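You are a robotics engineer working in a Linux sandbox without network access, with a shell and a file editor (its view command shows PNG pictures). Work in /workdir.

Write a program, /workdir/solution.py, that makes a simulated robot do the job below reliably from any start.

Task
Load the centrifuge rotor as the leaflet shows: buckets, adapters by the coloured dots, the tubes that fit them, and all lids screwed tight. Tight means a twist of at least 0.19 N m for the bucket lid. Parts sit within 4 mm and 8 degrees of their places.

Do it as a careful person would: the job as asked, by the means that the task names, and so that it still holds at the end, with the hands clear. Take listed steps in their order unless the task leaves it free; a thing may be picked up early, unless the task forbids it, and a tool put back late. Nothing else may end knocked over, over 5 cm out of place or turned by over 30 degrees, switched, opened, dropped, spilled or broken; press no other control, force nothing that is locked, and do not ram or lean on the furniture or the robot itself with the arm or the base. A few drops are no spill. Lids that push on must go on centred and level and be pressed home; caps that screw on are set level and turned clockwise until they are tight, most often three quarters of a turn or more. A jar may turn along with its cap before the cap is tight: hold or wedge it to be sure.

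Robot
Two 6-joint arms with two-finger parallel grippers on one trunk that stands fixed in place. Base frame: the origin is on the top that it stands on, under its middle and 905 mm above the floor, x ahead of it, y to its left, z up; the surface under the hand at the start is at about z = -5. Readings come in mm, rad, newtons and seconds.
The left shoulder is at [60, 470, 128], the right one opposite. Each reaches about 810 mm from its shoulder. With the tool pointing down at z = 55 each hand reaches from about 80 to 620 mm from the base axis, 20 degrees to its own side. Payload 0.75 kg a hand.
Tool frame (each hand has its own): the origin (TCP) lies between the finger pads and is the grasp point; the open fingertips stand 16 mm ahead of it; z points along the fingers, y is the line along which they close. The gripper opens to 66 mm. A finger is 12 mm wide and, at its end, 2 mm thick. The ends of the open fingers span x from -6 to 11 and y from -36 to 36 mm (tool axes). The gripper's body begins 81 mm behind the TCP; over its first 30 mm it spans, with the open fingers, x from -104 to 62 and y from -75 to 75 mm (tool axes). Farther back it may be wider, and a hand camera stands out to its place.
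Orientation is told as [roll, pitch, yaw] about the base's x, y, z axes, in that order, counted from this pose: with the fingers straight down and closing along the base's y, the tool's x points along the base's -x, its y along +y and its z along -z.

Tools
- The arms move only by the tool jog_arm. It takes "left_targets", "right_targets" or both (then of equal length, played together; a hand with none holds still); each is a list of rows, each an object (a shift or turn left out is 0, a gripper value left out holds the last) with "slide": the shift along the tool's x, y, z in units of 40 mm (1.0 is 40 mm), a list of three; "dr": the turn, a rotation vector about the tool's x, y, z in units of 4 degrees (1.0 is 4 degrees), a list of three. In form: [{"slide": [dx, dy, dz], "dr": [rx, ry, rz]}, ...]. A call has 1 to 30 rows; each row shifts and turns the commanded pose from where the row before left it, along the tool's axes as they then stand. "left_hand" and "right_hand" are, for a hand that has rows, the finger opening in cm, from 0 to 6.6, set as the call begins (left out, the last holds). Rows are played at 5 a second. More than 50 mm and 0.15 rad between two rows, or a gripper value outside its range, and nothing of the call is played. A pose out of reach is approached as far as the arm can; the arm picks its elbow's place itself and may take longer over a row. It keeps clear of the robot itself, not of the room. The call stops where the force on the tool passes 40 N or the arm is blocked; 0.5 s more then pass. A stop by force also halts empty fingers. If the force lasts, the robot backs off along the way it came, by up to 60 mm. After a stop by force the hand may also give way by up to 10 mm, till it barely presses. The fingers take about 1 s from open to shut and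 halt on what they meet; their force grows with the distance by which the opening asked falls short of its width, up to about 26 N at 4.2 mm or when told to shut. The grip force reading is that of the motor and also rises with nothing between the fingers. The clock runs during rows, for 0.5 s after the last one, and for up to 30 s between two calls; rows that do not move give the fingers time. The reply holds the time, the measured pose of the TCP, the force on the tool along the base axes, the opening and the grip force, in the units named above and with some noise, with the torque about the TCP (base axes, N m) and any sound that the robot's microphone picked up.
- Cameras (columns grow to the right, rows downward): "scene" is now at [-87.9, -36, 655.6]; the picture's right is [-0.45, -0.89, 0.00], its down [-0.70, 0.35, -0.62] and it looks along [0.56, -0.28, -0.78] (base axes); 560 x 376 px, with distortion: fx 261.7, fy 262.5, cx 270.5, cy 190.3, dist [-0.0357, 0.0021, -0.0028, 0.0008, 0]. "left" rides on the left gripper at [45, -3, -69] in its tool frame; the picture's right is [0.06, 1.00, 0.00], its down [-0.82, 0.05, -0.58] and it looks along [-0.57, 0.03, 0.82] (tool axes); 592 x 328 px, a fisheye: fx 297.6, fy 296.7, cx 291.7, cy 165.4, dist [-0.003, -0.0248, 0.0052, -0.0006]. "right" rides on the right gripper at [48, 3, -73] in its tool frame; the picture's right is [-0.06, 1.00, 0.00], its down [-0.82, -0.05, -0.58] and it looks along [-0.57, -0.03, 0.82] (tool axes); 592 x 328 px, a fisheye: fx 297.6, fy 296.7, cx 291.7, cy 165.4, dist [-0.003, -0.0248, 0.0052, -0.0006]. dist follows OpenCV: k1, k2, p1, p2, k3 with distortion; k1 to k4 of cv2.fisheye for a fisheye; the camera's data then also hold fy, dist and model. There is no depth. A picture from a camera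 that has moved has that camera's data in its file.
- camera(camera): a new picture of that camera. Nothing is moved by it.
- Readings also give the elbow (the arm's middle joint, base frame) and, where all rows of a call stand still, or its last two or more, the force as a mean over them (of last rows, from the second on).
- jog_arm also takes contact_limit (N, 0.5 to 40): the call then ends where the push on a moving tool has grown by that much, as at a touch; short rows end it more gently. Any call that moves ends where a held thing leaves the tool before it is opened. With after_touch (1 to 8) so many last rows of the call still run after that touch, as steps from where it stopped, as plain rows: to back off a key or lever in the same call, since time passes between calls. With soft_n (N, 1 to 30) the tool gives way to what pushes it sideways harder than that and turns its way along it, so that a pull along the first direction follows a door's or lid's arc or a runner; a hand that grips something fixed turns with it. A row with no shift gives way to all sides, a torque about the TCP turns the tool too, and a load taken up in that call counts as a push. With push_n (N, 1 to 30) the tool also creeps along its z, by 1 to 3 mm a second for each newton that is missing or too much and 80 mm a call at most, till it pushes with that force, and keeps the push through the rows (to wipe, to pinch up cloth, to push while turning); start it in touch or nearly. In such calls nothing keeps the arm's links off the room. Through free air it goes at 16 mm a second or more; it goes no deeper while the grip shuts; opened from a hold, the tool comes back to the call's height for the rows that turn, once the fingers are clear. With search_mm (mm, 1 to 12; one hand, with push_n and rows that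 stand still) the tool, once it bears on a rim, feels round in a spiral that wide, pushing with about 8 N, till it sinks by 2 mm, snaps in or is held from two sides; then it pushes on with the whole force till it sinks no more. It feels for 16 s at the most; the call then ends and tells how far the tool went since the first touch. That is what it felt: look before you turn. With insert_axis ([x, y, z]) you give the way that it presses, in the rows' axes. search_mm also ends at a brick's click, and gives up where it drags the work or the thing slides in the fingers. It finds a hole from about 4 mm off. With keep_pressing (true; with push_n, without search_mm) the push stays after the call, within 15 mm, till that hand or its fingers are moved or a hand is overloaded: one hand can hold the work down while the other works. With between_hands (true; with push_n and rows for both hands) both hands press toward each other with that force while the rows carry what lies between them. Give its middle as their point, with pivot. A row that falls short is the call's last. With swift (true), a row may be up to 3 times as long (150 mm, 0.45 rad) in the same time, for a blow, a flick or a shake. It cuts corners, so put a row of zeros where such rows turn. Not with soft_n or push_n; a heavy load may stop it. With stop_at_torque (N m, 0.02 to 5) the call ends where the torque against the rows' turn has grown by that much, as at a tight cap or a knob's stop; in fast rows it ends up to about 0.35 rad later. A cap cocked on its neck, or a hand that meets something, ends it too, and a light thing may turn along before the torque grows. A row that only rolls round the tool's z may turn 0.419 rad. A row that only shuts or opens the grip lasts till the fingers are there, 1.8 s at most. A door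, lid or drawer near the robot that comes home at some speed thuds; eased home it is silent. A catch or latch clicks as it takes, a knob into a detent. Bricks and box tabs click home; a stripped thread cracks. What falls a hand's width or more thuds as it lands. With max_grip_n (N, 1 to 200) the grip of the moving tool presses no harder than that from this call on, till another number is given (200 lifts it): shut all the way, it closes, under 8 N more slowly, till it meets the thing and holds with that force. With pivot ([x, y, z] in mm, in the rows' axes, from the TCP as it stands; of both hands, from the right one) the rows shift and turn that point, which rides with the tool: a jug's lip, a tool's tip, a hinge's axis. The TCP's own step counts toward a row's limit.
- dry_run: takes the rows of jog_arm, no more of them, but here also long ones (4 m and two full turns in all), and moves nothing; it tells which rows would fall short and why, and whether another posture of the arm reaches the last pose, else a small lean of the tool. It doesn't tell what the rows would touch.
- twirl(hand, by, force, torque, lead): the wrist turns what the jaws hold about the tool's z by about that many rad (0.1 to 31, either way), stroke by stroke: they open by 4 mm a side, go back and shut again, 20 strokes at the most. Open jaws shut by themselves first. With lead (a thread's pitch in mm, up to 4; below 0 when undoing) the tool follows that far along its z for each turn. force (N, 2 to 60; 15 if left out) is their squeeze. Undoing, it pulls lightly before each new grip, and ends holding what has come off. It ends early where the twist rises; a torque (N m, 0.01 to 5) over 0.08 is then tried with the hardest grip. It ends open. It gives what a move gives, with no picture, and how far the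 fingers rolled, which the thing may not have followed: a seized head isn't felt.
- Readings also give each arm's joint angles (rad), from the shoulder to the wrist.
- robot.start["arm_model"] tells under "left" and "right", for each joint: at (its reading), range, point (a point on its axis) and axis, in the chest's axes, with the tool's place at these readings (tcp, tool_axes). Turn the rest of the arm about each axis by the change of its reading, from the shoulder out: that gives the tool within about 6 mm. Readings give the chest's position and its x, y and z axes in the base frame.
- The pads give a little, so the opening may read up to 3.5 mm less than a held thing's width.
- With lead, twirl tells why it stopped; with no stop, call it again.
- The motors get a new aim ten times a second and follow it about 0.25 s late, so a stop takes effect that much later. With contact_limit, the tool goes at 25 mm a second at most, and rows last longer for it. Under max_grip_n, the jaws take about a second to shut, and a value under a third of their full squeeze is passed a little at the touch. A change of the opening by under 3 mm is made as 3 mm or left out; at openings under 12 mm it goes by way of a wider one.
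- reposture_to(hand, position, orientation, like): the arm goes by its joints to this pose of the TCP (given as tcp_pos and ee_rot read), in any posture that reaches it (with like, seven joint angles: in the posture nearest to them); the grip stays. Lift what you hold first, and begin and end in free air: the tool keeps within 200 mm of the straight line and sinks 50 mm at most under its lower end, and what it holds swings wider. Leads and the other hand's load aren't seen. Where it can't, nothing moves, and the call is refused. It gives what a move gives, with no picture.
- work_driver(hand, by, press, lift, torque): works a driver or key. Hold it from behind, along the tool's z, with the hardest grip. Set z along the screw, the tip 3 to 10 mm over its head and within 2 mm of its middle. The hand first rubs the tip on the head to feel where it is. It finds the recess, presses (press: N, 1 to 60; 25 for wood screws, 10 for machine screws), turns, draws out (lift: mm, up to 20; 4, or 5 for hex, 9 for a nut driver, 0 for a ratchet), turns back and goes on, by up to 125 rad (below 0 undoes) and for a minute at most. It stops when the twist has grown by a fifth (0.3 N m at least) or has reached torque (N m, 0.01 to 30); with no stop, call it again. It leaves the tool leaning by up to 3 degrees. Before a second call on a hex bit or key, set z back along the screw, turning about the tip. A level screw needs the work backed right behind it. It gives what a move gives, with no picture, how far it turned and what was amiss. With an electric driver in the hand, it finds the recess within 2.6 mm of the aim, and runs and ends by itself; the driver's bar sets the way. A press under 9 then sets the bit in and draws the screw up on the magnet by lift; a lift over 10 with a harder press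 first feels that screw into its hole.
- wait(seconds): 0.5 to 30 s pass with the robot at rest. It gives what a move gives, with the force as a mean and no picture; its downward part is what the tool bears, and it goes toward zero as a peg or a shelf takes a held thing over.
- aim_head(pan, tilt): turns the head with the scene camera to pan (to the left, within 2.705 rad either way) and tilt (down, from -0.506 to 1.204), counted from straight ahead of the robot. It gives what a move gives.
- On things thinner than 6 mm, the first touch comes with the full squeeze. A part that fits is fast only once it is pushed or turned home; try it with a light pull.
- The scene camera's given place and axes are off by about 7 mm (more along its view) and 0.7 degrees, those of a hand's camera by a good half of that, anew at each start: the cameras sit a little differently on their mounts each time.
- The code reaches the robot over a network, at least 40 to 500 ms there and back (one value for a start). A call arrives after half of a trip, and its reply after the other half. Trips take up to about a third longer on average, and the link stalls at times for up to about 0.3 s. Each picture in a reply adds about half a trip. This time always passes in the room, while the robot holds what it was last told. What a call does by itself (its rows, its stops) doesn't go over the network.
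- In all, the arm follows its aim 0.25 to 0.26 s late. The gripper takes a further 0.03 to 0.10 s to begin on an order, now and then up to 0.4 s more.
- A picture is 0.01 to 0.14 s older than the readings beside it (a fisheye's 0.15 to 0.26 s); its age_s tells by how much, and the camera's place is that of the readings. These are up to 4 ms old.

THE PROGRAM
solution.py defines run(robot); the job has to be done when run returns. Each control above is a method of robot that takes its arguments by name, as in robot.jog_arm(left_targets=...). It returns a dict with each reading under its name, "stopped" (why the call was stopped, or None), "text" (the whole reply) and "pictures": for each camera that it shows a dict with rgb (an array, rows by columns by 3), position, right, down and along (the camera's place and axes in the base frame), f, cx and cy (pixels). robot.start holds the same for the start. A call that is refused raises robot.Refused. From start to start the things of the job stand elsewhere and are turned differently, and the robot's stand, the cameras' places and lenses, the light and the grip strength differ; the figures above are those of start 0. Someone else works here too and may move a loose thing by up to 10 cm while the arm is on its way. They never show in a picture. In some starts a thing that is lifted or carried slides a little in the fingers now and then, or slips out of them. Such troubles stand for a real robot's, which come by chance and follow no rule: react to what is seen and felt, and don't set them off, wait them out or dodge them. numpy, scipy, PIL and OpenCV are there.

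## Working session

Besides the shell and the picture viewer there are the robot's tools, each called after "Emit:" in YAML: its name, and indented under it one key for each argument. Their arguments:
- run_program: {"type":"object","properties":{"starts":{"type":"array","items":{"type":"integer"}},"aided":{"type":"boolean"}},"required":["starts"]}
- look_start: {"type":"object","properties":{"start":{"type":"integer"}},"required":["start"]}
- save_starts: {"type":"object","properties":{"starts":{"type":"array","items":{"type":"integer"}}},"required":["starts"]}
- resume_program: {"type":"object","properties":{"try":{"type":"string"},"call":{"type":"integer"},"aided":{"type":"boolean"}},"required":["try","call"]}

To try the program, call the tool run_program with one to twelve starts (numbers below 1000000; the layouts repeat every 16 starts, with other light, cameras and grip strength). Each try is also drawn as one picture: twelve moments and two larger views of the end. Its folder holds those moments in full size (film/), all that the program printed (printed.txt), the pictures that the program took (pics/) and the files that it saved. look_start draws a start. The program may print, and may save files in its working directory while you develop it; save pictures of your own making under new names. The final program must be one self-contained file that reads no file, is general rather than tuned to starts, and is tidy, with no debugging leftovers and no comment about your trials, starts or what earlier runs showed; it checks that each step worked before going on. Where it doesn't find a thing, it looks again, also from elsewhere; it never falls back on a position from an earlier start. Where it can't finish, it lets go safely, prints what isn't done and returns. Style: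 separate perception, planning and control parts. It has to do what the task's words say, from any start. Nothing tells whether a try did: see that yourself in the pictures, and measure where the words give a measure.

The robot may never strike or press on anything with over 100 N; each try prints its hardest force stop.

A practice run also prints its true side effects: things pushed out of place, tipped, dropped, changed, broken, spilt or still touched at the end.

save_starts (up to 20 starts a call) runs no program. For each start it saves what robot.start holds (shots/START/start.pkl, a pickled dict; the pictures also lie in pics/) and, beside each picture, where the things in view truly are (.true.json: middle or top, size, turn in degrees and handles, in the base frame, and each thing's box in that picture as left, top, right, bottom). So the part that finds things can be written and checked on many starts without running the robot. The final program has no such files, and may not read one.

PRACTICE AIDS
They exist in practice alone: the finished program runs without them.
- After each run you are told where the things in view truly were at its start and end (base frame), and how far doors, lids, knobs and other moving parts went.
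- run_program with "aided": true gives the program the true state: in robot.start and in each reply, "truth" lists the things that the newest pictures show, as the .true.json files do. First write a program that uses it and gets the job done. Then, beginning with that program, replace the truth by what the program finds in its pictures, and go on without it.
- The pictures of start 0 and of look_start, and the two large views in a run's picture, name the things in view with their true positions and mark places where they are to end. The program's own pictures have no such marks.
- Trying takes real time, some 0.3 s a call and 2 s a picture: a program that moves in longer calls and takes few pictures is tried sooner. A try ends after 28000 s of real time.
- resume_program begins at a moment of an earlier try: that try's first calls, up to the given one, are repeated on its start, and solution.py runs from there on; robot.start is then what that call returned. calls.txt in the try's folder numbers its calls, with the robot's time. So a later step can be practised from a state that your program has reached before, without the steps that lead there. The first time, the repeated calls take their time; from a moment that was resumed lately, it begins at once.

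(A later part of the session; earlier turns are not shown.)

View /workdir/runs/033_start1009/film.png

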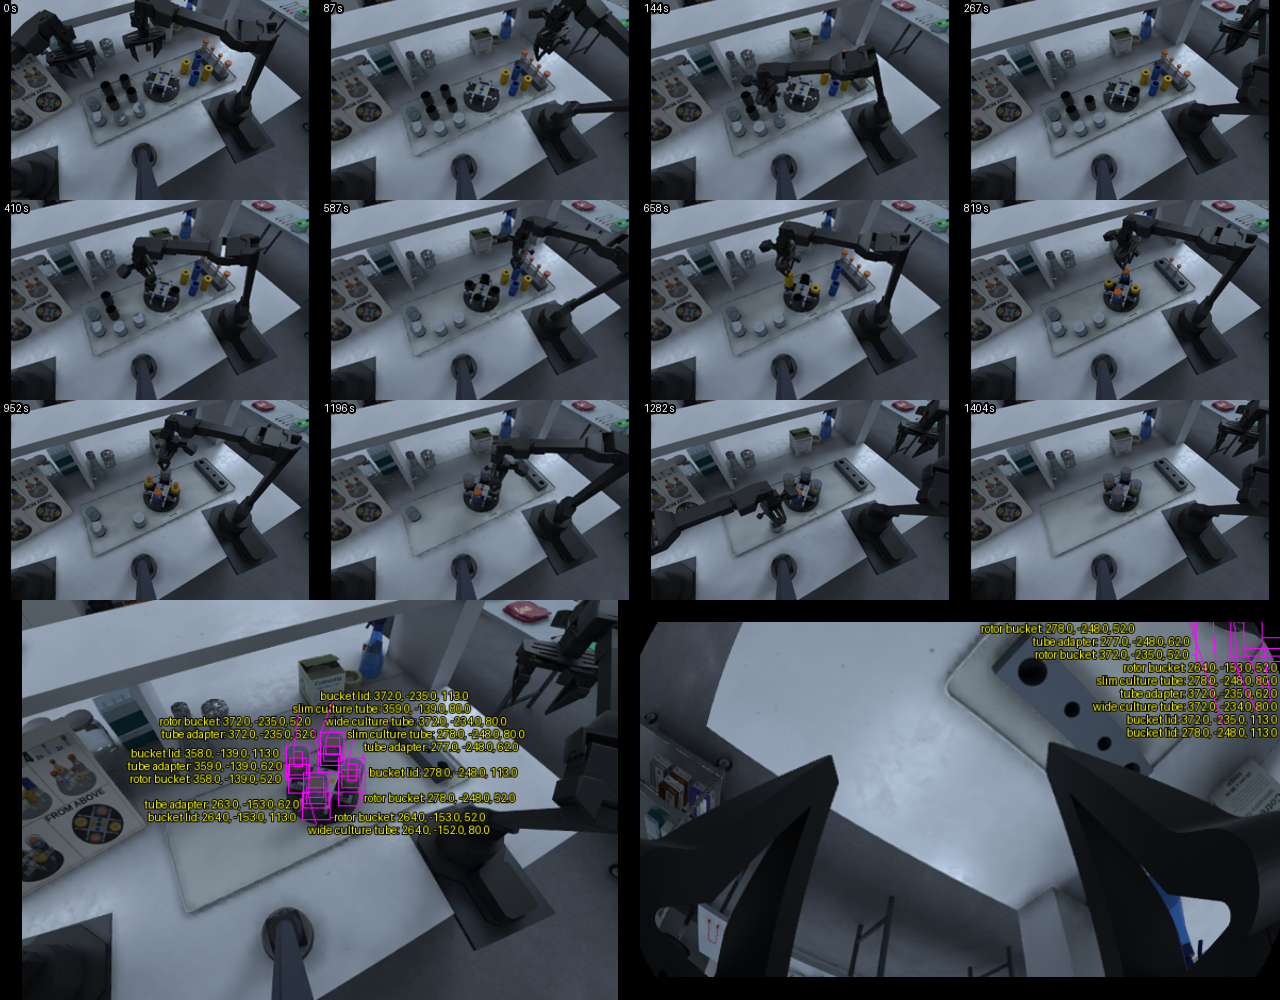

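View /workdir/runs/033_start1000/film.png

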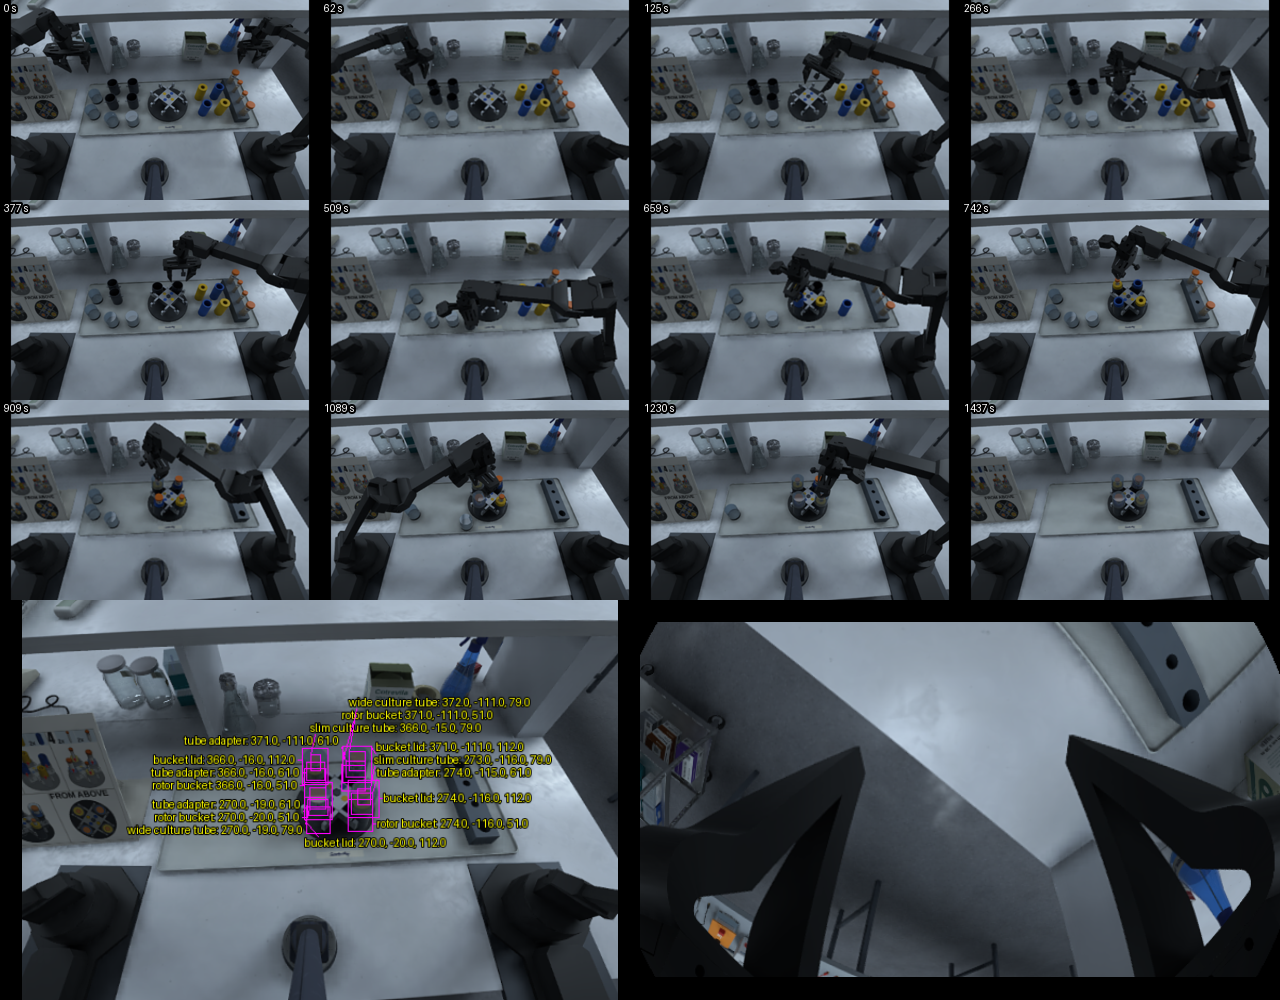

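```bash
cd /workdir && sed -n 1,330p solution.py
```

```text
"""Load a swing-out centrifuge rotor: buckets, adapters, tubes, then the lids, screwed tight.

Perception fits the parts' outlines to the pictures and keeps one estimate of where the parts,
the arms and the cameras truly are. Planning chooses arms, grasps and routes from that estimate.
Control moves an arm along them. The job puts these together, checks each step and recovers.

Lengths are in mm and angles in rad; a pose is a 4x4 matrix. The world frame is the robot's
base frame with z = 0 on the tray. A part's own frame has its origin in the middle of its foot.
"""
from contextlib import suppress
from copy import copy
from dataclasses import dataclass, field
from itertools import product

import cv2
import numpy as np
from scipy.linalg import block_diag
from scipy.spatial.transform import Rotation

# ======================================================================================
# Geometry
# ======================================================================================

UP = np.array([0.0, 0.0, 1.0])
DOWN = np.diag([-1.0, 1.0, -1.0])


def norm(vector):
    return np.linalg.norm(vector, axis=-1)


def unit(vector):
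    vector = np.asarray(vector, float)
    return vector / (norm(vector)[..., None] + 1e-12)


def wrap(angle):
    return (angle + np.pi) % (2 * np.pi) - np.pi


def bearing(vector):
    """The direction of a vector as seen from above."""
    return np.arctan2(vector[1], vector[0])


def rot_x(angle):
    c, s = np.cos(angle), np.sin(angle)
    return np.array([[1, 0, 0], [0, c, -s], [0, s, c]])


def rot_y(angle):
    c, s = np.cos(angle), np.sin(angle)
    return np.array([[c, 0, s], [0, 1, 0], [-s, 0, c]])


def rot_z(angle):
    c, s = np.cos(angle), np.sin(angle)
    return np.array([[c, -s, 0], [s, c, 0], [0, 0, 1]])


def make_pose(rotation=np.eye(3), position=(0, 0, 0)):
    pose = np.eye(4)
    pose[:3, :3], pose[:3, 3] = rotation, position
    return pose


def shift(x=0.0, y=0.0, z=0.0):
    return make_pose(position=(x, y, z))


def spin(angle):
    return make_pose(rot_z(angle))


def inverse(pose):
    return make_pose(pose[:3, :3].T, -pose[:3, :3].T @ pose[:3, 3])


def apply(pose, points):
    return np.asarray(points, float) @ pose[:3, :3].T + pose[:3, 3]


def nudged(pose, step):
    """The pose shifted by step[:3] and turned about its own origin by step[3:]."""
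    turn = cv2.Rodrigues(np.asarray(step[3:], float))[0]
    return make_pose(turn @ pose[:3, :3], pose[:3, 3] + step[:3])


def offset(pose, reference):
    """The step that nudges the reference onto the pose."""
    turn = Rotation.from_matrix(pose[:3, :3] @ reference[:3, :3].T).as_rotvec()
    return np.r_[pose[:3, 3] - reference[:3, 3], turn]


def step_map(rotation, lever):
    """Maps a small step to what it is at the end of the lever, then turns it by the rotation."""
    matrix = np.eye(6)
    matrix[:3, 3:] = np.cross(lever, np.eye(3))
    return np.kron(np.eye(2), rotation) @ matrix


def slant(pose, reference=np.eye(4)):
    """The angle between the z axes of two poses."""
    return np.arccos(np.clip(pose[:3, 2] @ reference[:3, 2], -1, 1))


def grid(*axes):
    """All combinations of the values, one to a row."""
    return np.stack(np.meshgrid(*axes), -1).reshape(-1, len(axes))


def spots_around(centre, ahead, aside, step):
    return centre[:2] + grid(np.arange(-ahead, ahead + 1, step), np.arange(-aside, aside + 1, step))


# ======================================================================================
# The robot's arms
# ======================================================================================

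UPPER_ARM = np.array([59.55, 0.0, 300.0])
FOREARM = 300.0
HAND_LENGTH = 199.7
FLANGE = np.array([[0.0, 0, 1], [0, 1, 0], [-1, 0, 0]])
JOINT_MIN = np.array([-3.0, -1.3, 0.42, -2.6, 0.2, -2.98])
JOINT_MAX = np.array([3.0, 1.19, 2.9, 2.6, 2.16, 2.98])
SHOULDERS = {"left": np.array([60.0, 470, 128]), "right": np.array([60.0, -470, 128])}
FULL_OPENING = 66.0
FINGER_OUTLINE = np.array([[-34, 9, -70], [-2, 0, 16], [9, 0, 16], [9, 2, 16], [16, 18, -20],
                           [20, 22, -22], [21, 40, -22], [23, 48, -32], [30, 60, -70]])


def forward(joints):
    """The tool's pose as seen from the shoulder."""
    upper = rot_z(joints[0]) @ rot_y(joints[1])
    fore = upper @ rot_y(joints[2] - np.pi / 2)
    tool = fore @ rot_x(joints[3]) @ rot_y(joints[4]) @ rot_x(joints[5]) @ FLANGE
    return make_pose(tool, upper @ UPPER_ARM + fore[:, 0] * FOREARM + tool[:, 2] * HAND_LENGTH)


def backward(tool):
    """The joint angles for a tool pose; the elbow comes out straight if it is too far."""
    wrist = tool[:3, 3] - tool[:3, 2] * HAND_LENGTH
    upper, kink = norm(UPPER_ARM), np.arctan2(UPPER_ARM[0], UPPER_ARM[2])
    cosine = (wrist @ wrist - upper ** 2 - FOREARM ** 2) / (2 * upper * FOREARM)
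    bend = np.arccos(np.clip(cosine, -1, 1))
    waist = bearing(wrist)
    shoulder = (np.arctan2(norm(wrist[:2]), wrist[2]) - kink
                - np.arctan2(FOREARM * np.sin(bend), upper + FOREARM * np.cos(bend)))
    fore = rot_z(waist) @ rot_y(shoulder + bend + kink - np.pi / 2)
    hand = fore.T @ tool[:3, :3] @ FLANGE.T
    return np.array([waist, shoulder, bend + kink, np.arctan2(hand[1, 0], -hand[2, 0]),
                     np.arccos(np.clip(hand[0, 0], -1, 1)), np.arctan2(hand[0, 1], hand[0, 2])])


# ======================================================================================
# The parts
# ======================================================================================

DARKER, ANY, LIGHTER = -1, 0, 1
COLOUR_CUES = {"bright": 2, "orange": 3, "blue": 4, "yellow": 5, "broth": 6}


@dataclass(frozen=True)
class Shape:
    """A round part. An edge's cue tells what the picture turns to on crossing it inward."""
    colour: str
    height: float
    barrels: tuple      # (bottom, top, radius); the first is the one to grip
    rings: tuple        # round edges: (height, radius, cue)
    walls: tuple        # side outlines: (bottom, top, radius, cue)
    flanks: tuple = ()  # what shows in place of the walls and the last ring when it is seen broadside

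    @property
    def radius(self):
        return self.barrels[0][2]

    @property
    def coloured(self):
        """The bottom and the top of the stretch that has the colour."""
        return self.barrels[0][0] * (self.colour == "orange"), self.height


def adapter_shape(colour, bore):
    own = COLOUR_CUES[colour]
    return Shape(colour, 90, ((3, 88.2, 21.5),),
                 ((90, 21.5, own), (88, bore, DARKER), (2.6, 21.3, own)), ((4, 88, 21.5, own),))


def tube_shape(cap, body, cone):
    orange, bright, broth = (COLOUR_CUES[colour] for colour in ("orange", "bright", "broth"))
    return Shape("orange", 114.5, ((104, 114.5, cap), (cone, 104, body), (0, cone, body / 2)),
                 ((114.5, cap, orange), (104, cap, orange), (cone, body, bright)),
                 ((cone + 5, 100, body, bright),),
                 ((105.5, 113, cap, orange), (cone + 3, 45, body - 1.3, broth), (47, 72, body - 1.3, broth)))


SHAPES = {
    "rotor": Shape("dark", 10.2, ((2, 10.2, 99.7),), ((10.2, 99.7, ANY), (1.7, 99.7, DARKER)), ()),
    "bucket": Shape("dark", 78, ((67, 78, 24.5), (3.1, 67, 25.6)),
                    ((78, 23.2, DARKER), (3.1, 25.6, ANY)), ((5, 64, 25.6, ANY),)),
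    "blue adapter": adapter_shape("blue", 14.75),
    "yellow adapter": adapter_shape("yellow", 8.75),
    "wide tube": tube_shape(16.8, 13.8, 15),
    "slim tube": tube_shape(10.8, 7.8, 15.5),
    "lid": Shape("clear", 61.2, ((11.4, 61.2, 27.2), (0, 11.4, 28.6)),
                 ((61.2, 27.2, ANY), (0, 28.6, DARKER), (11.4, 28.6, LIGHTER)),
                 ((14, 60, 27.2, ANY),)),
}
WANTED = {"rotor": 1, "blue adapter": 2, "yellow adapter": 2, "wide tube": 2, "slim tube": 2,
          "bucket": 4, "lid": 4}

PIN_HEIGHT, PIN_RADIUS, PIN_END = 45.7, 3.5, 35.6
HUB_HALF, HUB_TOP = 35.4, 67.3
DOT_PLACE, DOT_RADIUS = 24.0, 7.85
FORK_INNER, FORK_OUTER, FORK_END = 27.4, 36.6, 85.0
SLOT_PLACE = 68.0
RACK_FLOOR, RACK_TOP = 4.0, 40.0

STANDING = [np.eye(4)]
LYING = make_pose(rot_y(np.pi / 2))
WAYS_TO_REST = (STANDING, [make_pose(DOWN)], [spin(angle) @ LYING for angle in np.radians(np.arange(0, 360, 10))])


def rested(kind, pose):
    """The nearest pose in which a part rests on the tray: on an end or lying; a tube stands in the rack."""
    shape, axis = SHAPES[kind], pose[:3, 2]
    level = unit(axis * (UP if abs(axis[2]) > 0.7 else 1 - UP))
    pose = nudged(pose, np.r_[0, 0, 0, np.cross(axis, level)])
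    pose[2, 3] = (shape.radius * norm(level[:2]) + shape.height * (level[2] < 0)
                  + RACK_FLOOR * (level[2] > 0 and kind.endswith("tube")))
    return pose


def look_alikes(kind, pose):
    """Poses that leave a part's coloured stretch in place: end for end or, if it lies, turned round."""
    half = np.mean(SHAPES[kind].coloured)
    if abs(pose[2, 2]) > 0.7:
        return [pose @ shift(z=2 * half) @ make_pose(DOWN)]
    centre = shift(*apply(pose, UP * half))
    return [centre @ spin(turn) @ inverse(centre) @ pose for turn in np.radians(np.arange(0, 360, 2))]


def slips(kind, pinch):
    """The motions by which a part may slip in this grip: it slides and swivels; a tube also rocks sideways."""
    motions = [shift(z=-slide) @ pinch @ make_pose(rot_y(angle))
               for angle, slide in grid(np.radians(np.arange(-60, 61, 3)), (-3, 0, 3, 6, 10, 15))]
    if kind.endswith("tube"):
        motions += [pinch @ make_pose(rot_x(angle)) for angle in np.radians(np.arange(-6, 7))]
    return motions @ inverse(pinch)


def ring_edges(height, radius, cue, count, centre=(0, 0)):
    """Edge samples are rows of point, tangent, inward direction and cue."""
    angle = np.arange(count) * 2 * np.pi / count
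    c, s, zero = np.cos(angle), np.sin(angle), np.zeros(count)
    return np.stack([centre[0] + radius * c, centre[1] + radius * s, zero + height,
                     -s, c, zero, -c, -s, zero, zero + cue], 1)


def line_edges(start, end, inward, cue, count):
    rest = np.r_[unit(np.subtract(end, start)), inward, cue]
    return np.hstack([np.linspace(start, end, count), np.tile(rest, (count, 1))])


def wall_edges(bottom, top, radius, cue, eye, count):
    """The two lines along which the eye sees a cylinder's wall end."""
    spread = np.arccos(min(radius / (norm(eye[:2]) + 1e-9), 1))
    sides = [rot_z(bearing(eye) + sign * spread)[:, 0] for sign in (1, -1)]
    return np.vstack([line_edges(side * radius + UP * bottom, side * radius + UP * top,
                                 -side, cue, count) for side in sides])


def moved_edges(pose, edges):
    turn = pose[:3, :3].T
    return np.hstack([apply(pose, edges[:, :3]), edges[:, 3:6] @ turn, edges[:, 6:9] @ turn,
                      edges[:, 9:]])


def pin_edges(eye):
    """The edges of the two pins that a bucket hangs by."""
    edges = []
    for sign in (1, -1):
        pin = make_pose(rot_x(sign * np.pi / 2), UP * PIN_HEIGHT)
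        sides = wall_edges(28, PIN_END - 1, PIN_RADIUS, ANY, apply(inverse(pin), eye), 5)
        edges.append(moved_edges(pin, np.vstack([sides, ring_edges(PIN_END, PIN_RADIUS, ANY, 8)])))
    return np.vstack(edges)


def hub_edges():
    """The edges of the rotor's dots, hub and forks."""
    quarter = [ring_edges(HUB_TOP + 0.3, DOT_RADIUS, ANY, 16, (DOT_PLACE, 0)),
               line_edges((HUB_HALF, -23, HUB_TOP), (HUB_HALF, 23, HUB_TOP), (-1, 0, 0), LIGHTER, 9)]
    for y, inward in ((FORK_INNER, 1), (FORK_OUTER, -1), (-FORK_INNER, -1), (-FORK_OUTER, 1)):
        quarter.append(line_edges((41, y, HUB_TOP), (56, y, HUB_TOP), (0, inward, 0), LIGHTER, 4))
    return np.vstack([moved_edges(spin(k * np.pi / 2), np.vstack(quarter)) for k in range(4)])


HUB_EDGES = hub_edges()
HUB_BOXES = [(30, HUB_TOP, -HUB_HALF, HUB_HALF, -HUB_HALF, HUB_HALF)] + [
    (42, HUB_TOP, *box) for band in ((FORK_INNER, FORK_OUTER), (-FORK_OUTER, -FORK_INNER))
    for box in ((-FORK_END, FORK_END, *band), (*band, -FORK_END, FORK_END))]


def edges_of(kind, eye):
    """All edge samples of a part as seen from the eye, both in the part's frame."""
    shape = SHAPES[kind]
    (top, *lower), walls = shape.rings, shape.walls
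    if shape.flanks and norm(eye[:2]) > 1.3 * abs(eye[2] - shape.height / 2):
        lower, walls = lower[:-1], shape.flanks
    if eye[2] < shape.height:
        # From the side, the top's outer rim shows, and so does the end of the foot's chamfer.
        top = shape.height, shape.radius, top[2]
        lower = [(height * (height > 5), radius, cue if height < eye[2] else ANY) for height, radius, cue in lower]
    edges = [ring_edges(*ring, int(36 + 0.7 * ring[1])) for ring in [top] + lower]
    if shape.colour != "dark" and eye[2] > shape.height:
        # The near half of the top's rim is a mere crease and hardly shows.
        edges[0] = edges[0][((edges[0][:, :3] - eye) * edges[0][:, 6:9]).sum(1) < 0]
    edges += [wall_edges(*wall, eye, 12) for wall in walls]
    if kind == "bucket":
        edges.append(pin_edges(eye))
    if kind == "rotor":
        edges.append(HUB_EDGES)
    return np.vstack(edges)


def hidden_by(kind, points, eye, margin):
    """Which of the points the part, swollen by the margin, hides from the eye."""
    ray = eye - points + 1e-9

    def slab(axis, low, high):
```

Emit:
run_program:
  starts: [1013,1014,1015,1016,1018,1019,1020,1021,1022,1023,1024,1025]

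```text
start 1013: the program ran to its end; ended at 3356 s after 1678 calls; force stops 1, the hardest at 44 N; side effects: none; picture: runs/034_start1013/film.png
truly, at the start (base frame, mm): rotor bucket middle [332.0, -82.0, 43.0], turned 4.0 degrees; tube adapter middle [297.0, -420.0, 49.0], turned -86.0 degrees; wide culture tube middle [277.0, -592.0, 66.0], turned -86.0 degrees; rotor bucket middle [324.0, 18.0, 43.0], turned 4.0 degrees; tube adapter middle [387.0, -413.0, 49.0], turned -86.0 degrees; slim culture tube middle [339.0, -588.0, 66.0], turned -86.0 degrees; rotor bucket middle [422.0, -75.0, 43.0], turned 4.0 degrees; tube adapter middle [393.0, -493.0, 49.0], turned -86.0 degrees; wide culture tube middle [463.0, -578.0, 66.0], turned -86.0 degrees; rotor bucket middle [414.0, 25.0, 43.0], turned 4.0 degrees; tube adapter middle [303.0, -500.0, 49.0], turned -86.0 degrees; slim culture tube middle [401.0, -583.0, 66.0], turned -86.0 degrees; bucket lid middle [242.0, -88.0, 35.0], turned -86.0 degrees; bucket lid middle [235.0, 6.0, 35.0], turned -86.0 degrees; bucket lid middle [273.0, 104.0, 35.0], turned -86.0 degrees; bucket lid middle [363.0, 111.0, 35.0], turned -86.0 degrees
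truly, at the end (base frame, mm): rotor bucket middle [308.0, -305.0, 55.0], turned 48.0 degrees; tube adapter middle [404.0, -297.0, 65.0], turned -66.0 degrees; wide culture tube middle [404.0, -297.0, 84.0], turned -21.0 degrees; rotor bucket middle [397.0, -201.0, 55.0], turned 48.0 degrees; tube adapter middle [396.0, -202.0, 65.0], turned -66.0 degrees; slim culture tube middle [307.0, -305.0, 84.0], turned -34.0 degrees; rotor bucket middle [404.0, -297.0, 55.0], turned -41.0 degrees; tube adapter middle [293.0, -200.0, 69.0], turned -27.0 degrees; wide culture tube middle [303.0, -205.0, 83.0], turned 38.0 degrees; rotor bucket middle [287.0, -197.0, 61.0], turned -10.0 degrees; tube adapter middle [308.0, -305.0, 65.0], turned -53.0 degrees; slim culture tube middle [396.0, -202.0, 84.0], turned -34.0 degrees; bucket lid middle [404.0, -297.0, 116.0], turned 150.0 degrees; bucket lid middle [397.0, -201.0, 116.0], turned -173.0 degrees; bucket lid middle [308.0, -305.0, 116.0], turned -49.0 degrees; bucket lid middle [265.0, -126.0, 35.0], turned 152.0 degrees
Not done, because the lid does not come over its place: place 3 lacks its lid

start 1014: the program ran to its end; ended at 1267 s after 613 calls; force stops 0; side effects: none; picture: runs/034_start1014/film.png
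truly, at the start (base frame, mm): rotor bucket middle [329.0, 213.0, 37.0], turned -8.0 degrees; tube adapter middle [224.0, -111.0, 43.0], turned -98.0 degrees; wide culture tube middle [169.0, -275.0, 60.0], turned -98.0 degrees; rotor bucket middle [342.0, 312.0, 37.0], turned -8.0 degrees; tube adapter middle [314.0, -123.0, 43.0], turned -98.0 degrees; slim culture tube middle [230.0, -283.0, 60.0], turned -98.0 degrees; rotor bucket middle [418.0, 201.0, 37.0], turned -8.0 degrees; tube adapter middle [303.0, -202.0, 43.0], turned -98.0 degrees; wide culture tube middle [353.0, -300.0, 60.0], turned -98.0 degrees; rotor bucket middle [431.0, 300.0, 37.0], turned -8.0 degrees; tube adapter middle [214.0, -190.0, 43.0], turned -98.0 degrees; slim culture tube middle [292.0, -292.0, 60.0], turned -98.0 degrees; bucket lid middle [240.0, 225.0, 29.0], turned -98.0 degrees; bucket lid middle [252.0, 319.0, 29.0], turned -98.0 degrees; bucket lid middle [310.0, 407.0, 29.0], turned -98.0 degrees; bucket lid middle [399.0, 395.0, 29.0], turned -98.0 degrees
truly, at the end (base frame, mm): rotor bucket middle [253.0, 1.0, 49.0], turned 36.0 degrees; tube adapter middle [265.0, 97.0, 59.0], turned -92.0 degrees; wide culture tube middle [349.0, -10.0, 78.0], turned -108.0 degrees; rotor bucket middle [361.0, 84.0, 49.0], turned 36.0 degrees; tube adapter middle [362.0, 84.0, 59.0], turned -68.0 degrees; slim culture tube middle [254.0, 1.0, 78.0], turned -95.0 degrees; rotor bucket middle [265.0, 98.0, 49.0], turned -54.0 degrees; tube adapter middle [349.0, -10.0, 59.0], turned -92.0 degrees; wide culture tube middle [265.0, 97.0, 78.0], turned -64.0 degrees; rotor bucket middle [349.0, -10.0, 49.0], turned -54.0 degrees; tube adapter middle [254.0, 1.0, 59.0], turned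 -93.0 degrees; slim culture tube middle [361.0, 84.0, 78.0], turned -78.0 degrees; bucket lid middle [265.0, 98.0, 110.0], turned 151.0 degrees; bucket lid middle [361.0, 84.0, 110.0], turned 165.0 degrees; bucket lid middle [349.0, -10.0, 110.0], turned 52.0 degrees; bucket lid middle [253.0, 1.0, 110.0], turned 124.0 degrees
The rotor is loaded and all four lids are tight.

start 1015: the program ran to its end; ended at 1069 s after 550 calls; force stops 0; side effects: none; picture: runs/034_start1015/film.png
truly, at the start (base frame, mm): rotor bucket middle [292.0, -83.0, 37.0], turned 4.0 degrees; tube adapter middle [257.0, -422.0, 43.0], turned -86.0 degrees; wide culture tube middle [236.0, -594.0, 59.0], turned -86.0 degrees; rotor bucket middle [284.0, 17.0, 37.0], turned 4.0 degrees; tube adapter middle [346.0, -415.0, 43.0], turned -86.0 degrees; slim culture tube middle [298.0, -589.0, 59.0], turned -86.0 degrees; rotor bucket middle [382.0, -77.0, 37.0], turned 4.0 degrees; tube adapter middle [352.0, -495.0, 43.0], turned -86.0 degrees; wide culture tube middle [422.0, -580.0, 59.0], turned -86.0 degrees; rotor bucket middle [374.0, 23.0, 37.0], turned 4.0 degrees; tube adapter middle [262.0, -501.0, 43.0], turned -86.0 degrees; slim culture tube middle [360.0, -585.0, 59.0], turned -86.0 degrees; bucket lid middle [202.0, -90.0, 29.0], turned -86.0 degrees; bucket lid middle [195.0, 5.0, 29.0], turned -86.0 degrees; bucket lid middle [233.0, 103.0, 29.0], turned -86.0 degrees; bucket lid middle [323.0, 110.0, 29.0], turned -86.0 degrees
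truly, at the end (base frame, mm): rotor bucket middle [350.0, -200.0, 49.0], turned 48.0 degrees; tube adapter middle [357.0, -295.0, 59.0], turned -68.0 degrees; wide culture tube middle [357.0, -295.0, 77.0], turned -22.0 degrees; rotor bucket middle [260.0, -303.0, 49.0], turned 48.0 degrees; tube adapter middle [350.0, -200.0, 59.0], turned -54.0 degrees; slim culture tube middle [351.0, -200.0, 77.0], turned -11.0 degrees; rotor bucket middle [357.0, -295.0, 49.0], turned -42.0 degrees; tube adapter middle [255.0, -205.0, 59.0], turned -37.0 degrees; wide culture tube middle [255.0, -205.0, 77.0], turned 10.0 degrees; rotor bucket middle [255.0, -206.0, 49.0], turned -42.0 degrees; tube adapter middle [261.0, -303.0, 59.0], turned -38.0 degrees; slim culture tube middle [261.0, -302.0, 77.0], turned -39.0 degrees; bucket lid middle [350.0, -200.0, 110.0], turned 159.0 degrees; bucket lid middle [357.0, -295.0, 110.0], turned 134.0 degrees; bucket lid middle [260.0, -303.0, 110.0], turned 136.0 degrees; bucket lid middle [255.0, -206.0, 110.0], turned 148.0 degrees
The rotor is loaded and all four lids are tight.

start 1016: the program ran to its end; ended at 1428 s after 690 calls; force stops 0; side effects: none; picture: runs/034_start1016/film.png
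truly, at the start (base frame, mm): rotor bucket middle [312.0, 104.0, 41.0], turned 2.0 degrees; tube adapter middle [267.0, -234.0, 47.0], turned -88.0 degrees; wide culture tube middle [241.0, -405.0, 64.0], turned -88.0 degrees; rotor bucket middle [308.0, 204.0, 41.0], turned 2.0 degrees; tube adapter middle [357.0, -230.0, 47.0], turned -88.0 degrees; slim culture tube middle [303.0, -402.0, 64.0], turned -88.0 degrees; rotor bucket middle [402.0, 108.0, 41.0], turned 2.0 degrees; tube adapter middle [360.0, -310.0, 47.0], turned -88.0 degrees; wide culture tube middle [427.0, -397.0, 64.0], turned -88.0 degrees; rotor bucket middle [398.0, 207.0, 41.0], turned 2.0 degrees; tube adapter middle [270.0, -314.0, 47.0], turned -88.0 degrees; slim culture tube middle [365.0, -400.0, 64.0], turned -88.0 degrees; bucket lid middle [222.0, 100.0, 33.0], turned -88.0 degrees; bucket lid middle [218.0, 195.0, 33.0], turned -88.0 degrees; bucket lid middle [259.0, 292.0, 33.0], turned -88.0 degrees; bucket lid middle [349.0, 295.0, 33.0], turned -88.0 degrees
truly, at the end (base frame, mm): rotor bucket middle [271.0, -19.0, 53.0], turned 136.0 degrees; tube adapter middle [371.0, -110.0, 63.0], turned -88.0 degrees; wide culture tube middle [271.0, -20.0, 82.0], turned -54.0 degrees; rotor bucket middle [366.0, -15.0, 53.0], turned -134.0 degrees; tube adapter middle [367.0, -15.0, 63.0], turned -73.0 degrees; slim culture tube middle [276.0, -116.0, 82.0], turned -42.0 degrees; rotor bucket middle [371.0, -111.0, 53.0], turned -43.0 degrees; tube adapter middle [271.0, -19.0, 63.0], turned -55.0 degrees; wide culture tube middle [372.0, -110.0, 82.0], turned -100.0 degrees; rotor bucket middle [275.0, -115.0, 53.0], turned 47.0 degrees; tube adapter middle [275.0, -116.0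, 63.0], turned -72.0 degrees; slim culture tube middle [366.0, -14.0, 82.0], turned -43.0 degrees; bucket lid middle [366.0, -15.0, 114.0], turned 111.0 degrees; bucket lid middle [271.0, -19.0, 114.0], turned 134.0 degrees; bucket lid middle [371.0, -111.0, 114.0], turned -78.0 degrees; bucket lid middle [275.0, -116.0, 114.0], turned 150.0 degrees
The rotor is loaded and all four lids are tight.

start 1018: the program ran to its end; ended at 1159 s after 568 calls; force stops 0; side effects: none; picture: runs/034_start1018/film.png
truly, at the start (base frame, mm): rotor bucket middle [295.0, 200.0, 33.0], turned -9.0 degrees; tube adapter middle [183.0, -122.0, 39.0], turned -99.0 degrees; wide culture tube middle [124.0, -284.0, 56.0], turned -99.0 degrees; rotor bucket middle [311.0, 298.0, 33.0], turned -9.0 degrees; tube adapter middle [272.0, -136.0, 39.0], turned -99.0 degrees; slim culture tube middle [185.0, -294.0, 56.0], turned -99.0 degrees; rotor bucket middle [384.0, 185.0, 33.0], turned -9.0 degrees; tube adapter middle [260.0, -215.0, 39.0], turned -99.0 degrees; wide culture tube middle [308.0, -314.0, 56.0], turned -99.0 degrees; rotor bucket middle [400.0, 284.0, 33.0], turned -9.0 degrees; tube adapter middle [171.0, -201.0, 39.0], turned -99.0 degrees; slim culture tube middle [246.0, -304.0, 56.0], turned -99.0 degrees; bucket lid middle [207.0, 214.0, 25.0], turned -99.0 degrees; bucket lid middle [221.0, 308.0, 25.0], turned -99.0 degrees; bucket lid middle [281.0, 394.0, 25.0], turned -99.0 degrees; bucket lid middle [370.0, 380.0, 25.0], turned -99.0 degrees
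truly, at the end (base frame, mm): rotor bucket middle [310.0, -24.0, 45.0], turned -55.0 degrees; tube adapter middle [229.0, 86.0, 55.0], turned -93.0 degrees; wide culture tube middle [230.0, 88.0, 74.0], turned -92.0 degrees; rotor bucket middle [215.0, -10.0, 45.0], turned 35.0 degrees; tube adapter middle [325.0, 70.0, 55.0], turned -140.0 degrees; slim culture tube middle [214.0, -10.0, 74.0], turned -122.0 degrees; rotor bucket middle [229.0, 86.0, 45.0], turned 125.0 degrees; tube adapter middle [310.0, -23.0, 55.0], turned -93.0 degrees; wide culture tube middle [311.0, -24.0, 74.0], turned -63.0 degrees; rotor bucket middle [325.0, 70.0, 45.0], turned 35.0 degrees; tube adapter middle [215.0, -10.0, 55.0], turned -109.0 degrees; slim culture tube middle [325.0, 69.0, 74.0], turned -80.0 degrees; bucket lid middle [310.0, -24.0, 106.0], turned 122.0 degrees; bucket lid middle [215.0, -10.0, 106.0], turned 139.0 degrees; bucket lid middle [229.0, 86.0, 106.0], turned 122.0 degrees; bucket lid middle [325.0, 70.0, 106.0], turned 137.0 degrees
The rotor is loaded and all four lids are tight.

start 1019: the program ran to its end; ended at 1043 s after 546 calls; force stops 0; side effects: none; picture: runs/034_start1019/film.png
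truly, at the start (base frame, mm): rotor bucket middle [322.0, -113.0, 33.0], turned 0.0 degrees; tube adapter middle [261.0, -448.0, 39.0], turned -90.0 degrees; wide culture tube middle [228.0, -618.0, 56.0], turned -90.0 degrees; rotor bucket middle [322.0, -13.0, 33.0], turned 0.0 degrees; tube adapter middle [351.0, -448.0, 39.0], turned -90.0 degrees; slim culture tube middle [290.0, -618.0, 56.0], turned -90.0 degrees; rotor bucket middle [412.0, -113.0, 33.0], turned 0.0 degrees; tube adapter middle [351.0, -528.0, 39.0], turned -90.0 degrees; wide culture tube middle [414.0, -618.0, 56.0], turned -90.0 degrees; rotor bucket middle [412.0, -13.0, 33.0], turned 0.0 degrees; tube adapter middle [261.0, -528.0, 39.0], turned -90.0 degrees; slim culture tube middle [352.0, -618.0, 56.0], turned -90.0 degrees; bucket lid middle [232.0, -113.0, 25.0], turned -90.0 degrees; bucket lid middle [232.0, -18.0, 25.0], turned -90.0 degrees; bucket lid middle [278.0, 77.0, 25.0], turned -90.0 degrees; bucket lid middle [368.0, 77.0, 25.0], turned -90.0 degrees
truly, at the end (base frame, mm): rotor bucket middle [275.0, -330.0, 45.0], turned 44.0 degrees; tube adapter middle [276.0, -233.0, 55.0], turned -46.0 degrees; wide culture tube middle [372.0, -331.0, 74.0], turned -15.0 degrees; rotor bucket middle [276.0, -233.0, 45.0], turned -46.0 degrees; tube adapter middle [275.0, -330.0, 55.0], turned -62.0 degrees; slim culture tube middle [371.0, -235.0, 74.0], turned -31.0 degrees; rotor bucket middle [372.0, -235.0, 45.0], turned 44.0 degrees; tube adapter middle [371.0, -330.0, 55.0], turned -46.0 degrees; wide culture tube middle [277.0, -233.0, 74.0], turned -2.0 degrees; rotor bucket middle [371.0, -330.0, 45.0], turned -46.0 degrees; tube adapter middle [371.0, -235.0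, 55.0], turned -45.0 degrees; slim culture tube middle [275.0, -330.0, 74.0], turned -32.0 degrees; bucket lid middle [371.0, -330.0, 106.0], turned 142.0 degrees; bucket lid middle [372.0, -235.0, 106.0], turned 147.0 degrees; bucket lid middle [276.0, -233.0, 106.0], turned 133.0 degrees; bucket lid middle [275.0, -330.0, 106.0], turned 110.0 degrees
The rotor is loaded and all four lids are tight.

start 1020: the program ran to its end; ended at 1056 s after 520 calls; force stops 0; side effects: none; picture: runs/034_start1020/film.png
truly, at the start (base frame, mm): rotor bucket middle [302.0, -71.0, 37.0], turned 11.0 degrees; tube adapter middle [304.0, -412.0, 43.0], turned -79.0 degrees; wide culture tube middle [302.0, -585.0, 59.0], turned -79.0 degrees; rotor bucket middle [283.0, 27.0, 37.0], turned 11.0 degrees; tube adapter middle [392.0, -395.0, 43.0], turned -79.0 degrees; slim culture tube middle [363.0, -574.0, 59.0], turned -79.0 degrees; rotor bucket middle [390.0, -55.0, 37.0], turned 11.0 degrees; tube adapter middle [407.0, -474.0, 43.0], turned -79.0 degrees; wide culture tube middle [485.0, -551.0, 59.0], turned -79.0 degrees; rotor bucket middle [372.0, 43.0, 37.0], turned 11.0 degrees; tube adapter middle [318.0, -490.0, 43.0], turned -79.0 degrees; slim culture tube middle [424.0, -562.0, 59.0], turned -79.0 degrees; bucket lid middle [213.0, -88.0, 29.0], turned -79.0 degrees; bucket lid middle [196.0, 6.0, 29.0], turned -79.0 degrees; bucket lid middle [223.0, 107.0, 29.0], turned -79.0 degrees; bucket lid middle [311.0, 124.0, 29.0], turned -79.0 degrees
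truly, at the end (base frame, mm): rotor bucket middle [296.0, -295.0, 49.0], turned 55.0 degrees; tube adapter middle [278.0, -198.0, 59.0], turned -41.0 degrees; wide culture tube middle [389.0, -277.0, 77.0], turned -25.0 degrees; rotor bucket middle [372.0, -182.0, 49.0], turned 54.0 degrees; tube adapter middle [372.0, -182.0, 59.0], turned -55.0 degrees; slim culture tube middle [296.0, -294.0, 77.0], turned -25.0 degrees; rotor bucket middle [390.0, -276.0, 49.0], turned -35.0 degrees; tube adapter middle [390.0, -276.0, 59.0], turned -55.0 degrees; wide culture tube middle [278.0, -198.0, 77.0], turned 18.0 degrees; rotor bucket middle [278.0, -198.0, 49.0], turned -36.0 degrees; tube adapter middle [295.0, -294.0, 59.0], turned -41.0 degrees; slim culture tube middle [371.0, -183.0, 77.0], turned -26.0 degrees; bucket lid middle [296.0, -295.0, 110.0], turned 159.0 degrees; bucket lid middle [278.0, -198.0, 110.0], turned -178.0 degrees; bucket lid middle [372.0, -182.0, 110.0], turned 157.0 degrees; bucket lid middle [390.0, -276.0, 110.0], turned 133.0 degrees
The rotor is loaded and all four lids are tight.

start 1021: the program ran to its end; ended at 1464 s after 598 calls; force stops 0; side effects: none; picture: runs/034_start1021/film.png
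truly, at the start (base frame, mm): rotor bucket middle [274.0, -157.0, 37.0], turned 8.0 degrees; tube adapter middle [264.0, -498.0, 43.0], turned -82.0 degrees; wide culture tube middle [256.0, -671.0, 60.0], turned -82.0 degrees; rotor bucket middle [260.0, -59.0, 37.0], turned 8.0 degrees; tube adapter middle [353.0, -485.0, 43.0], turned -82.0 degrees; slim culture tube middle [317.0, -662.0, 60.0], turned -82.0 degrees; rotor bucket middle [363.0, -144.0, 37.0], turned 8.0 degrees; tube adapter middle [364.0, -564.0, 43.0], turned -82.0 degrees; wide culture tube middle [440.0, -643.0, 60.0], turned -82.0 degrees; rotor bucket middle [349.0, -45.0, 37.0], turned 8.0 degrees; tube adapter middle [275.0, -577.0, 43.0], turned -82.0 degrees; slim culture tube middle [379.0, -653.0, 60.0], turned -82.0 degrees; bucket lid middle [185.0, -171.0, 29.0], turned -82.0 degrees; bucket lid middle [171.0, -77.0, 29.0], turned -82.0 degrees; bucket lid middle [202.0, 24.0, 29.0], turned -82.0 degrees; bucket lid middle [291.0, 37.0, 29.0], turned -82.0 degrees
truly, at the end (base frame, mm): rotor bucket middle [341.0, -270.0, 49.0], turned 52.0 degrees; tube adapter middle [356.0, -364.0, 59.0], turned -60.0 degrees; wide culture tube middle [247.0, -282.0, 78.0], turned 1.0 degrees; rotor bucket middle [356.0, -364.0, 49.0], turned -37.0 degrees; tube adapter middle [341.0, -270.0, 59.0], turned -43.0 degrees; slim culture tube middle [260.0, -380.0, 78.0], turned -27.0 degrees; rotor bucket middle [261.0, -379.0, 49.0], turned 53.0 degrees; tube adapter middle [247.0, -282.0, 59.0], turned -30.0 degrees; wide culture tube middle [357.0, -364.0, 78.0], turned -28.0 degrees; rotor bucket middle [247.0, -283.0, 49.0], turned -38.0 degrees; tube adapter middle [260.0, -379.0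, 59.0], turned -27.0 degrees; slim culture tube middle [341.0, -270.0, 78.0], turned -13.0 degrees; bucket lid middle [261.0, -379.0, 110.0], turned 158.0 degrees; bucket lid middle [247.0, -283.0, 110.0], turned 150.0 degrees; bucket lid middle [356.0, -364.0, 110.0], turned 148.0 degrees; bucket lid middle [341.0, -270.0, 110.0], turned 163.0 degrees
The rotor is loaded and all four lids are tight.

start 1022: the program ran to its end; ended at 1181 s after 570 calls; force stops 0; side effects: none; picture: runs/034_start1022/film.png
truly, at the start (base frame, mm): rotor bucket middle [302.0, -75.0, 37.0], turned 3.0 degrees; tube adapter middle [258.0, -412.0, 43.0], turned -87.0 degrees; wide culture tube middle [234.0, -584.0, 59.0], turned -87.0 degrees; rotor bucket middle [297.0, 25.0, 37.0], turned 3.0 degrees; tube adapter middle [348.0, -408.0, 43.0], turned -87.0 degrees; slim culture tube middle [296.0, -581.0, 59.0], turned -87.0 degrees; rotor bucket middle [392.0, -70.0, 37.0], turned 3.0 degrees; tube adapter middle [352.0, -488.0, 43.0], turned -87.0 degrees; wide culture tube middle [420.0, -574.0, 59.0], turned -87.0 degrees; rotor bucket middle [387.0, 30.0, 37.0], turned 3.0 degrees; tube adapter middle [262.0, -492.0, 43.0], turned -87.0 degrees; slim culture tube middle [358.0, -577.0, 59.0], turned -87.0 degrees; bucket lid middle [212.0, -79.0, 29.0], turned -87.0 degrees; bucket lid middle [207.0, 16.0, 29.0], turned -87.0 degrees; bucket lid middle [247.0, 113.0, 29.0], turned -87.0 degrees; bucket lid middle [337.0, 117.0, 29.0], turned -87.0 degrees
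truly, at the end (base frame, mm): rotor bucket middle [262.0, -196.0, 49.0], turned -43.0 degrees; tube adapter middle [262.0, -197.0, 59.0], turned -54.0 degrees; wide culture tube middle [262.0, -197.0, 77.0], turned -11.0 degrees; rotor bucket middle [357.0, -193.0, 49.0], turned 47.0 degrees; tube adapter middle [266.0, -294.0, 59.0], turned -55.0 degrees; slim culture tube middle [358.0, -192.0, 77.0], turned -10.0 degrees; rotor bucket middle [266.0, -294.0, 49.0], turned 47.0 degrees; tube adapter middle [362.0, -288.0, 59.0], turned -56.0 degrees; wide culture tube middle [362.0, -288.0, 77.0], turned -9.0 degrees; rotor bucket middle [363.0, -288.0, 49.0], turned -43.0 degrees; tube adapter middle [358.0, -192.0, 59.0], turned -39.0 degrees; slim culture tube middle [266.0, -294.0, 77.0], turned -25.0 degrees; bucket lid middle [363.0, -288.0, 110.0], turned 158.0 degrees; bucket lid middle [357.0, -193.0, 110.0], turned 151.0 degrees; bucket lid middle [266.0, -294.0, 110.0], turned 131.0 degrees; bucket lid middle [262.0, -196.0, 110.0], turned 136.0 degrees
The rotor is loaded and all four lids are tight.

start 1023: the program ran to its end; ended at 1208 s after 549 calls; force stops 0; side effects: none; picture: runs/034_start1023/film.png
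truly, at the start (base frame, mm): rotor bucket middle [309.0, -65.0, 39.0], turned 10.0 degrees; tube adapter middle [310.0, -405.0, 45.0], turned -80.0 degrees; wide culture tube middle [307.0, -578.0, 61.0], turned -80.0 degrees; rotor bucket middle [291.0, 34.0, 39.0], turned 10.0 degrees; tube adapter middle [398.0, -389.0, 45.0], turned -80.0 degrees; slim culture tube middle [368.0, -567.0, 61.0], turned -80.0 degrees; rotor bucket middle [398.0, -49.0, 39.0], turned 10.0 degrees; tube adapter middle [412.0, -468.0, 45.0], turned -80.0 degrees; wide culture tube middle [490.0, -545.0, 61.0], turned -80.0 degrees; rotor bucket middle [380.0, 50.0, 39.0], turned 10.0 degrees; tube adapter middle [324.0, -484.0, 45.0], turned -80.0 degrees; slim culture tube middle [429.0, -556.0, 61.0], turned -80.0 degrees; bucket lid middle [221.0, -81.0, 31.0], turned -80.0 degrees; bucket lid middle [204.0, 13.0, 31.0], turned -80.0 degrees; bucket lid middle [231.0, 114.0, 31.0], turned -80.0 degrees; bucket lid middle [320.0, 130.0, 31.0], turned -80.0 degrees
truly, at the end (base frame, mm): rotor bucket middle [303.0, -288.0, 51.0], turned 54.0 degrees; tube adapter middle [285.0, -191.0, 61.0], turned -39.0 degrees; wide culture tube middle [285.0, -191.0, 79.0], turned -9.0 degrees; rotor bucket middle [397.0, -269.0, 51.0], turned 144.0 degrees; tube adapter middle [381.0, -176.0, 61.0], turned -56.0 degrees; slim culture tube middle [303.0, -288.0, 79.0], turned -32.0 degrees; rotor bucket middle [380.0, -176.0, 51.0], turned 54.0 degrees; tube adapter middle [397.0, -270.0, 61.0], turned -54.0 degrees; wide culture tube middle [397.0, -270.0, 79.0], turned -23.0 degrees; rotor bucket middle [285.0, -191.0, 51.0], turned -35.0 degrees; tube adapter middle [303.0, -288.0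, 61.0], turned -42.0 degrees; slim culture tube middle [381.0, -175.0, 79.0], turned -25.0 degrees; bucket lid middle [285.0, -191.0, 112.0], turned 178.0 degrees; bucket lid middle [303.0, -288.0, 112.0], turned 147.0 degrees; bucket lid middle [380.0, -176.0, 112.0], turned 144.0 degrees; bucket lid middle [397.0, -269.0, 112.0], turned 117.0 degrees
The rotor is loaded and all four lids are tight.

start 1024: the program ran to its end; ended at 1043 s after 546 calls; force stops 0; side effects: none; picture: runs/034_start1024/film.png
truly, at the start (base frame, mm): rotor bucket middle [300.0, -81.0, 35.0], turned 5.0 degrees; tube adapter middle [268.0, -420.0, 41.0], turned -85.0 degrees; wide culture tube middle [249.0, -592.0, 58.0], turned -85.0 degrees; rotor bucket middle [292.0, 19.0, 35.0], turned 5.0 degrees; tube adapter middle [358.0, -412.0, 41.0], turned -85.0 degrees; slim culture tube middle [311.0, -587.0, 58.0], turned -85.0 degrees; rotor bucket middle [390.0, -74.0, 35.0], turned 5.0 degrees; tube adapter middle [364.0, -492.0, 41.0], turned -85.0 degrees; wide culture tube middle [434.0, -577.0, 58.0], turned -85.0 degrees; rotor bucket middle [382.0, 26.0, 35.0], turned 5.0 degrees; tube adapter middle [274.0, -499.0, 41.0], turned -85.0 degrees; slim culture tube middle [372.0, -582.0, 58.0], turned -85.0 degrees; bucket lid middle [211.0, -88.0, 27.0], turned -85.0 degrees; bucket lid middle [203.0, 7.0, 27.0], turned -85.0 degrees; bucket lid middle [240.0, 105.0, 27.0], turned -85.0 degrees; bucket lid middle [330.0, 112.0, 27.0], turned -85.0 degrees
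truly, at the end (base frame, mm): rotor bucket middle [272.0, -301.0, 47.0], turned 49.0 degrees; tube adapter middle [369.0, -293.0, 57.0], turned -67.0 degrees; wide culture tube middle [369.0, -293.0, 76.0], turned -21.0 degrees; rotor bucket middle [358.0, -197.0, 47.0], turned 49.0 degrees; tube adapter middle [359.0, -197.0, 57.0], turned -66.0 degrees; slim culture tube middle [271.0, -301.0, 76.0], turned -22.0 degrees; rotor bucket middle [368.0, -292.0, 47.0], turned -41.0 degrees; tube adapter middle [264.0, -205.0, 57.0], turned -34.0 degrees; wide culture tube middle [264.0, -205.0, 76.0], turned 12.0 degrees; rotor bucket middle [264.0, -204.0, 47.0], turned -41.0 degrees; tube adapter middle [272.0, -301.0, 57.0], turned -36.0 degrees; slim culture tube middle [360.0, -197.0, 76.0], turned -36.0 degrees; bucket lid middle [358.0, -197.0, 108.0], turned 166.0 degrees; bucket lid middle [368.0, -292.0, 108.0], turned 138.0 degrees; bucket lid middle [264.0, -204.0, 108.0], turned 149.0 degrees; bucket lid middle [272.0, -301.0, 108.0], turned 132.0 degrees
The rotor is loaded and all four lids are tight.

start 1025: the program ran to its end; ended at 1347 s after 598 calls; force stops 0; side effects: none; picture: runs/034_start1025/film.png
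truly, at the start (base frame, mm): rotor bucket middle [293.0, -26.0, 42.0], turned 8.0 degrees; tube adapter middle [282.0, -367.0, 48.0], turned -82.0 degrees; wide culture tube middle [273.0, -539.0, 64.0], turned -82.0 degrees; rotor bucket middle [279.0, 73.0, 42.0], turned 8.0 degrees; tube adapter middle [371.0, -354.0, 48.0], turned -82.0 degrees; slim culture tube middle [335.0, -531.0, 64.0], turned -82.0 degrees; rotor bucket middle [382.0, -14.0, 42.0], turned 8.0 degrees; tube adapter middle [382.0, -433.0, 48.0], turned -82.0 degrees; wide culture tube middle [458.0, -513.0, 64.0], turned -82.0 degrees; rotor bucket middle [368.0, 85.0, 42.0], turned 8.0 degrees; tube adapter middle [293.0, -446.0, 48.0], turned -82.0 degrees; slim culture tube middle [396.0, -522.0, 64.0], turned -82.0 degrees; bucket lid middle [204.0, -39.0, 34.0], turned -82.0 degrees; bucket lid middle [191.0, 55.0, 34.0], turned -82.0 degrees; bucket lid middle [222.0, 155.0, 34.0], turned -82.0 degrees; bucket lid middle [311.0, 168.0, 34.0], turned -82.0 degrees
truly, at the end (base frame, mm): rotor bucket middle [278.0, -249.0, 54.0], turned 52.0 degrees; tube adapter middle [265.0, -152.0, 64.0], turned -57.0 degrees; wide culture tube middle [265.0, -152.0, 82.0], turned -13.0 degrees; rotor bucket middle [264.0, -152.0, 54.0], turned -37.0 degrees; tube adapter middle [278.0, -249.0, 64.0], turned -59.0 degrees; slim culture tube middle [279.0, -249.0, 82.0], turned -31.0 degrees; rotor bucket middle [359.0, -139.0, 54.0], turned 52.0 degrees; tube adapter middle [374.0, -233.0, 64.0], turned -43.0 degrees; wide culture tube middle [374.0, -233.0, 82.0], turned -11.0 degrees; rotor bucket middle [373.0, -234.0, 54.0], turned -38.0 degrees; tube adapter middle [359.0, -139.0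, 64.0], turned -28.0 degrees; slim culture tube middle [360.0, -139.0, 82.0], turned -16.0 degrees; bucket lid middle [359.0, -139.0, 115.0], turned 156.0 degrees; bucket lid middle [373.0, -234.0, 115.0], turned 158.0 degrees; bucket lid middle [278.0, -249.0, 115.0], turned 136.0 degrees; bucket lid middle [264.0, -152.0, 115.0], turned 136.0 degrees
The rotor is loaded and all four lids are tight.
```

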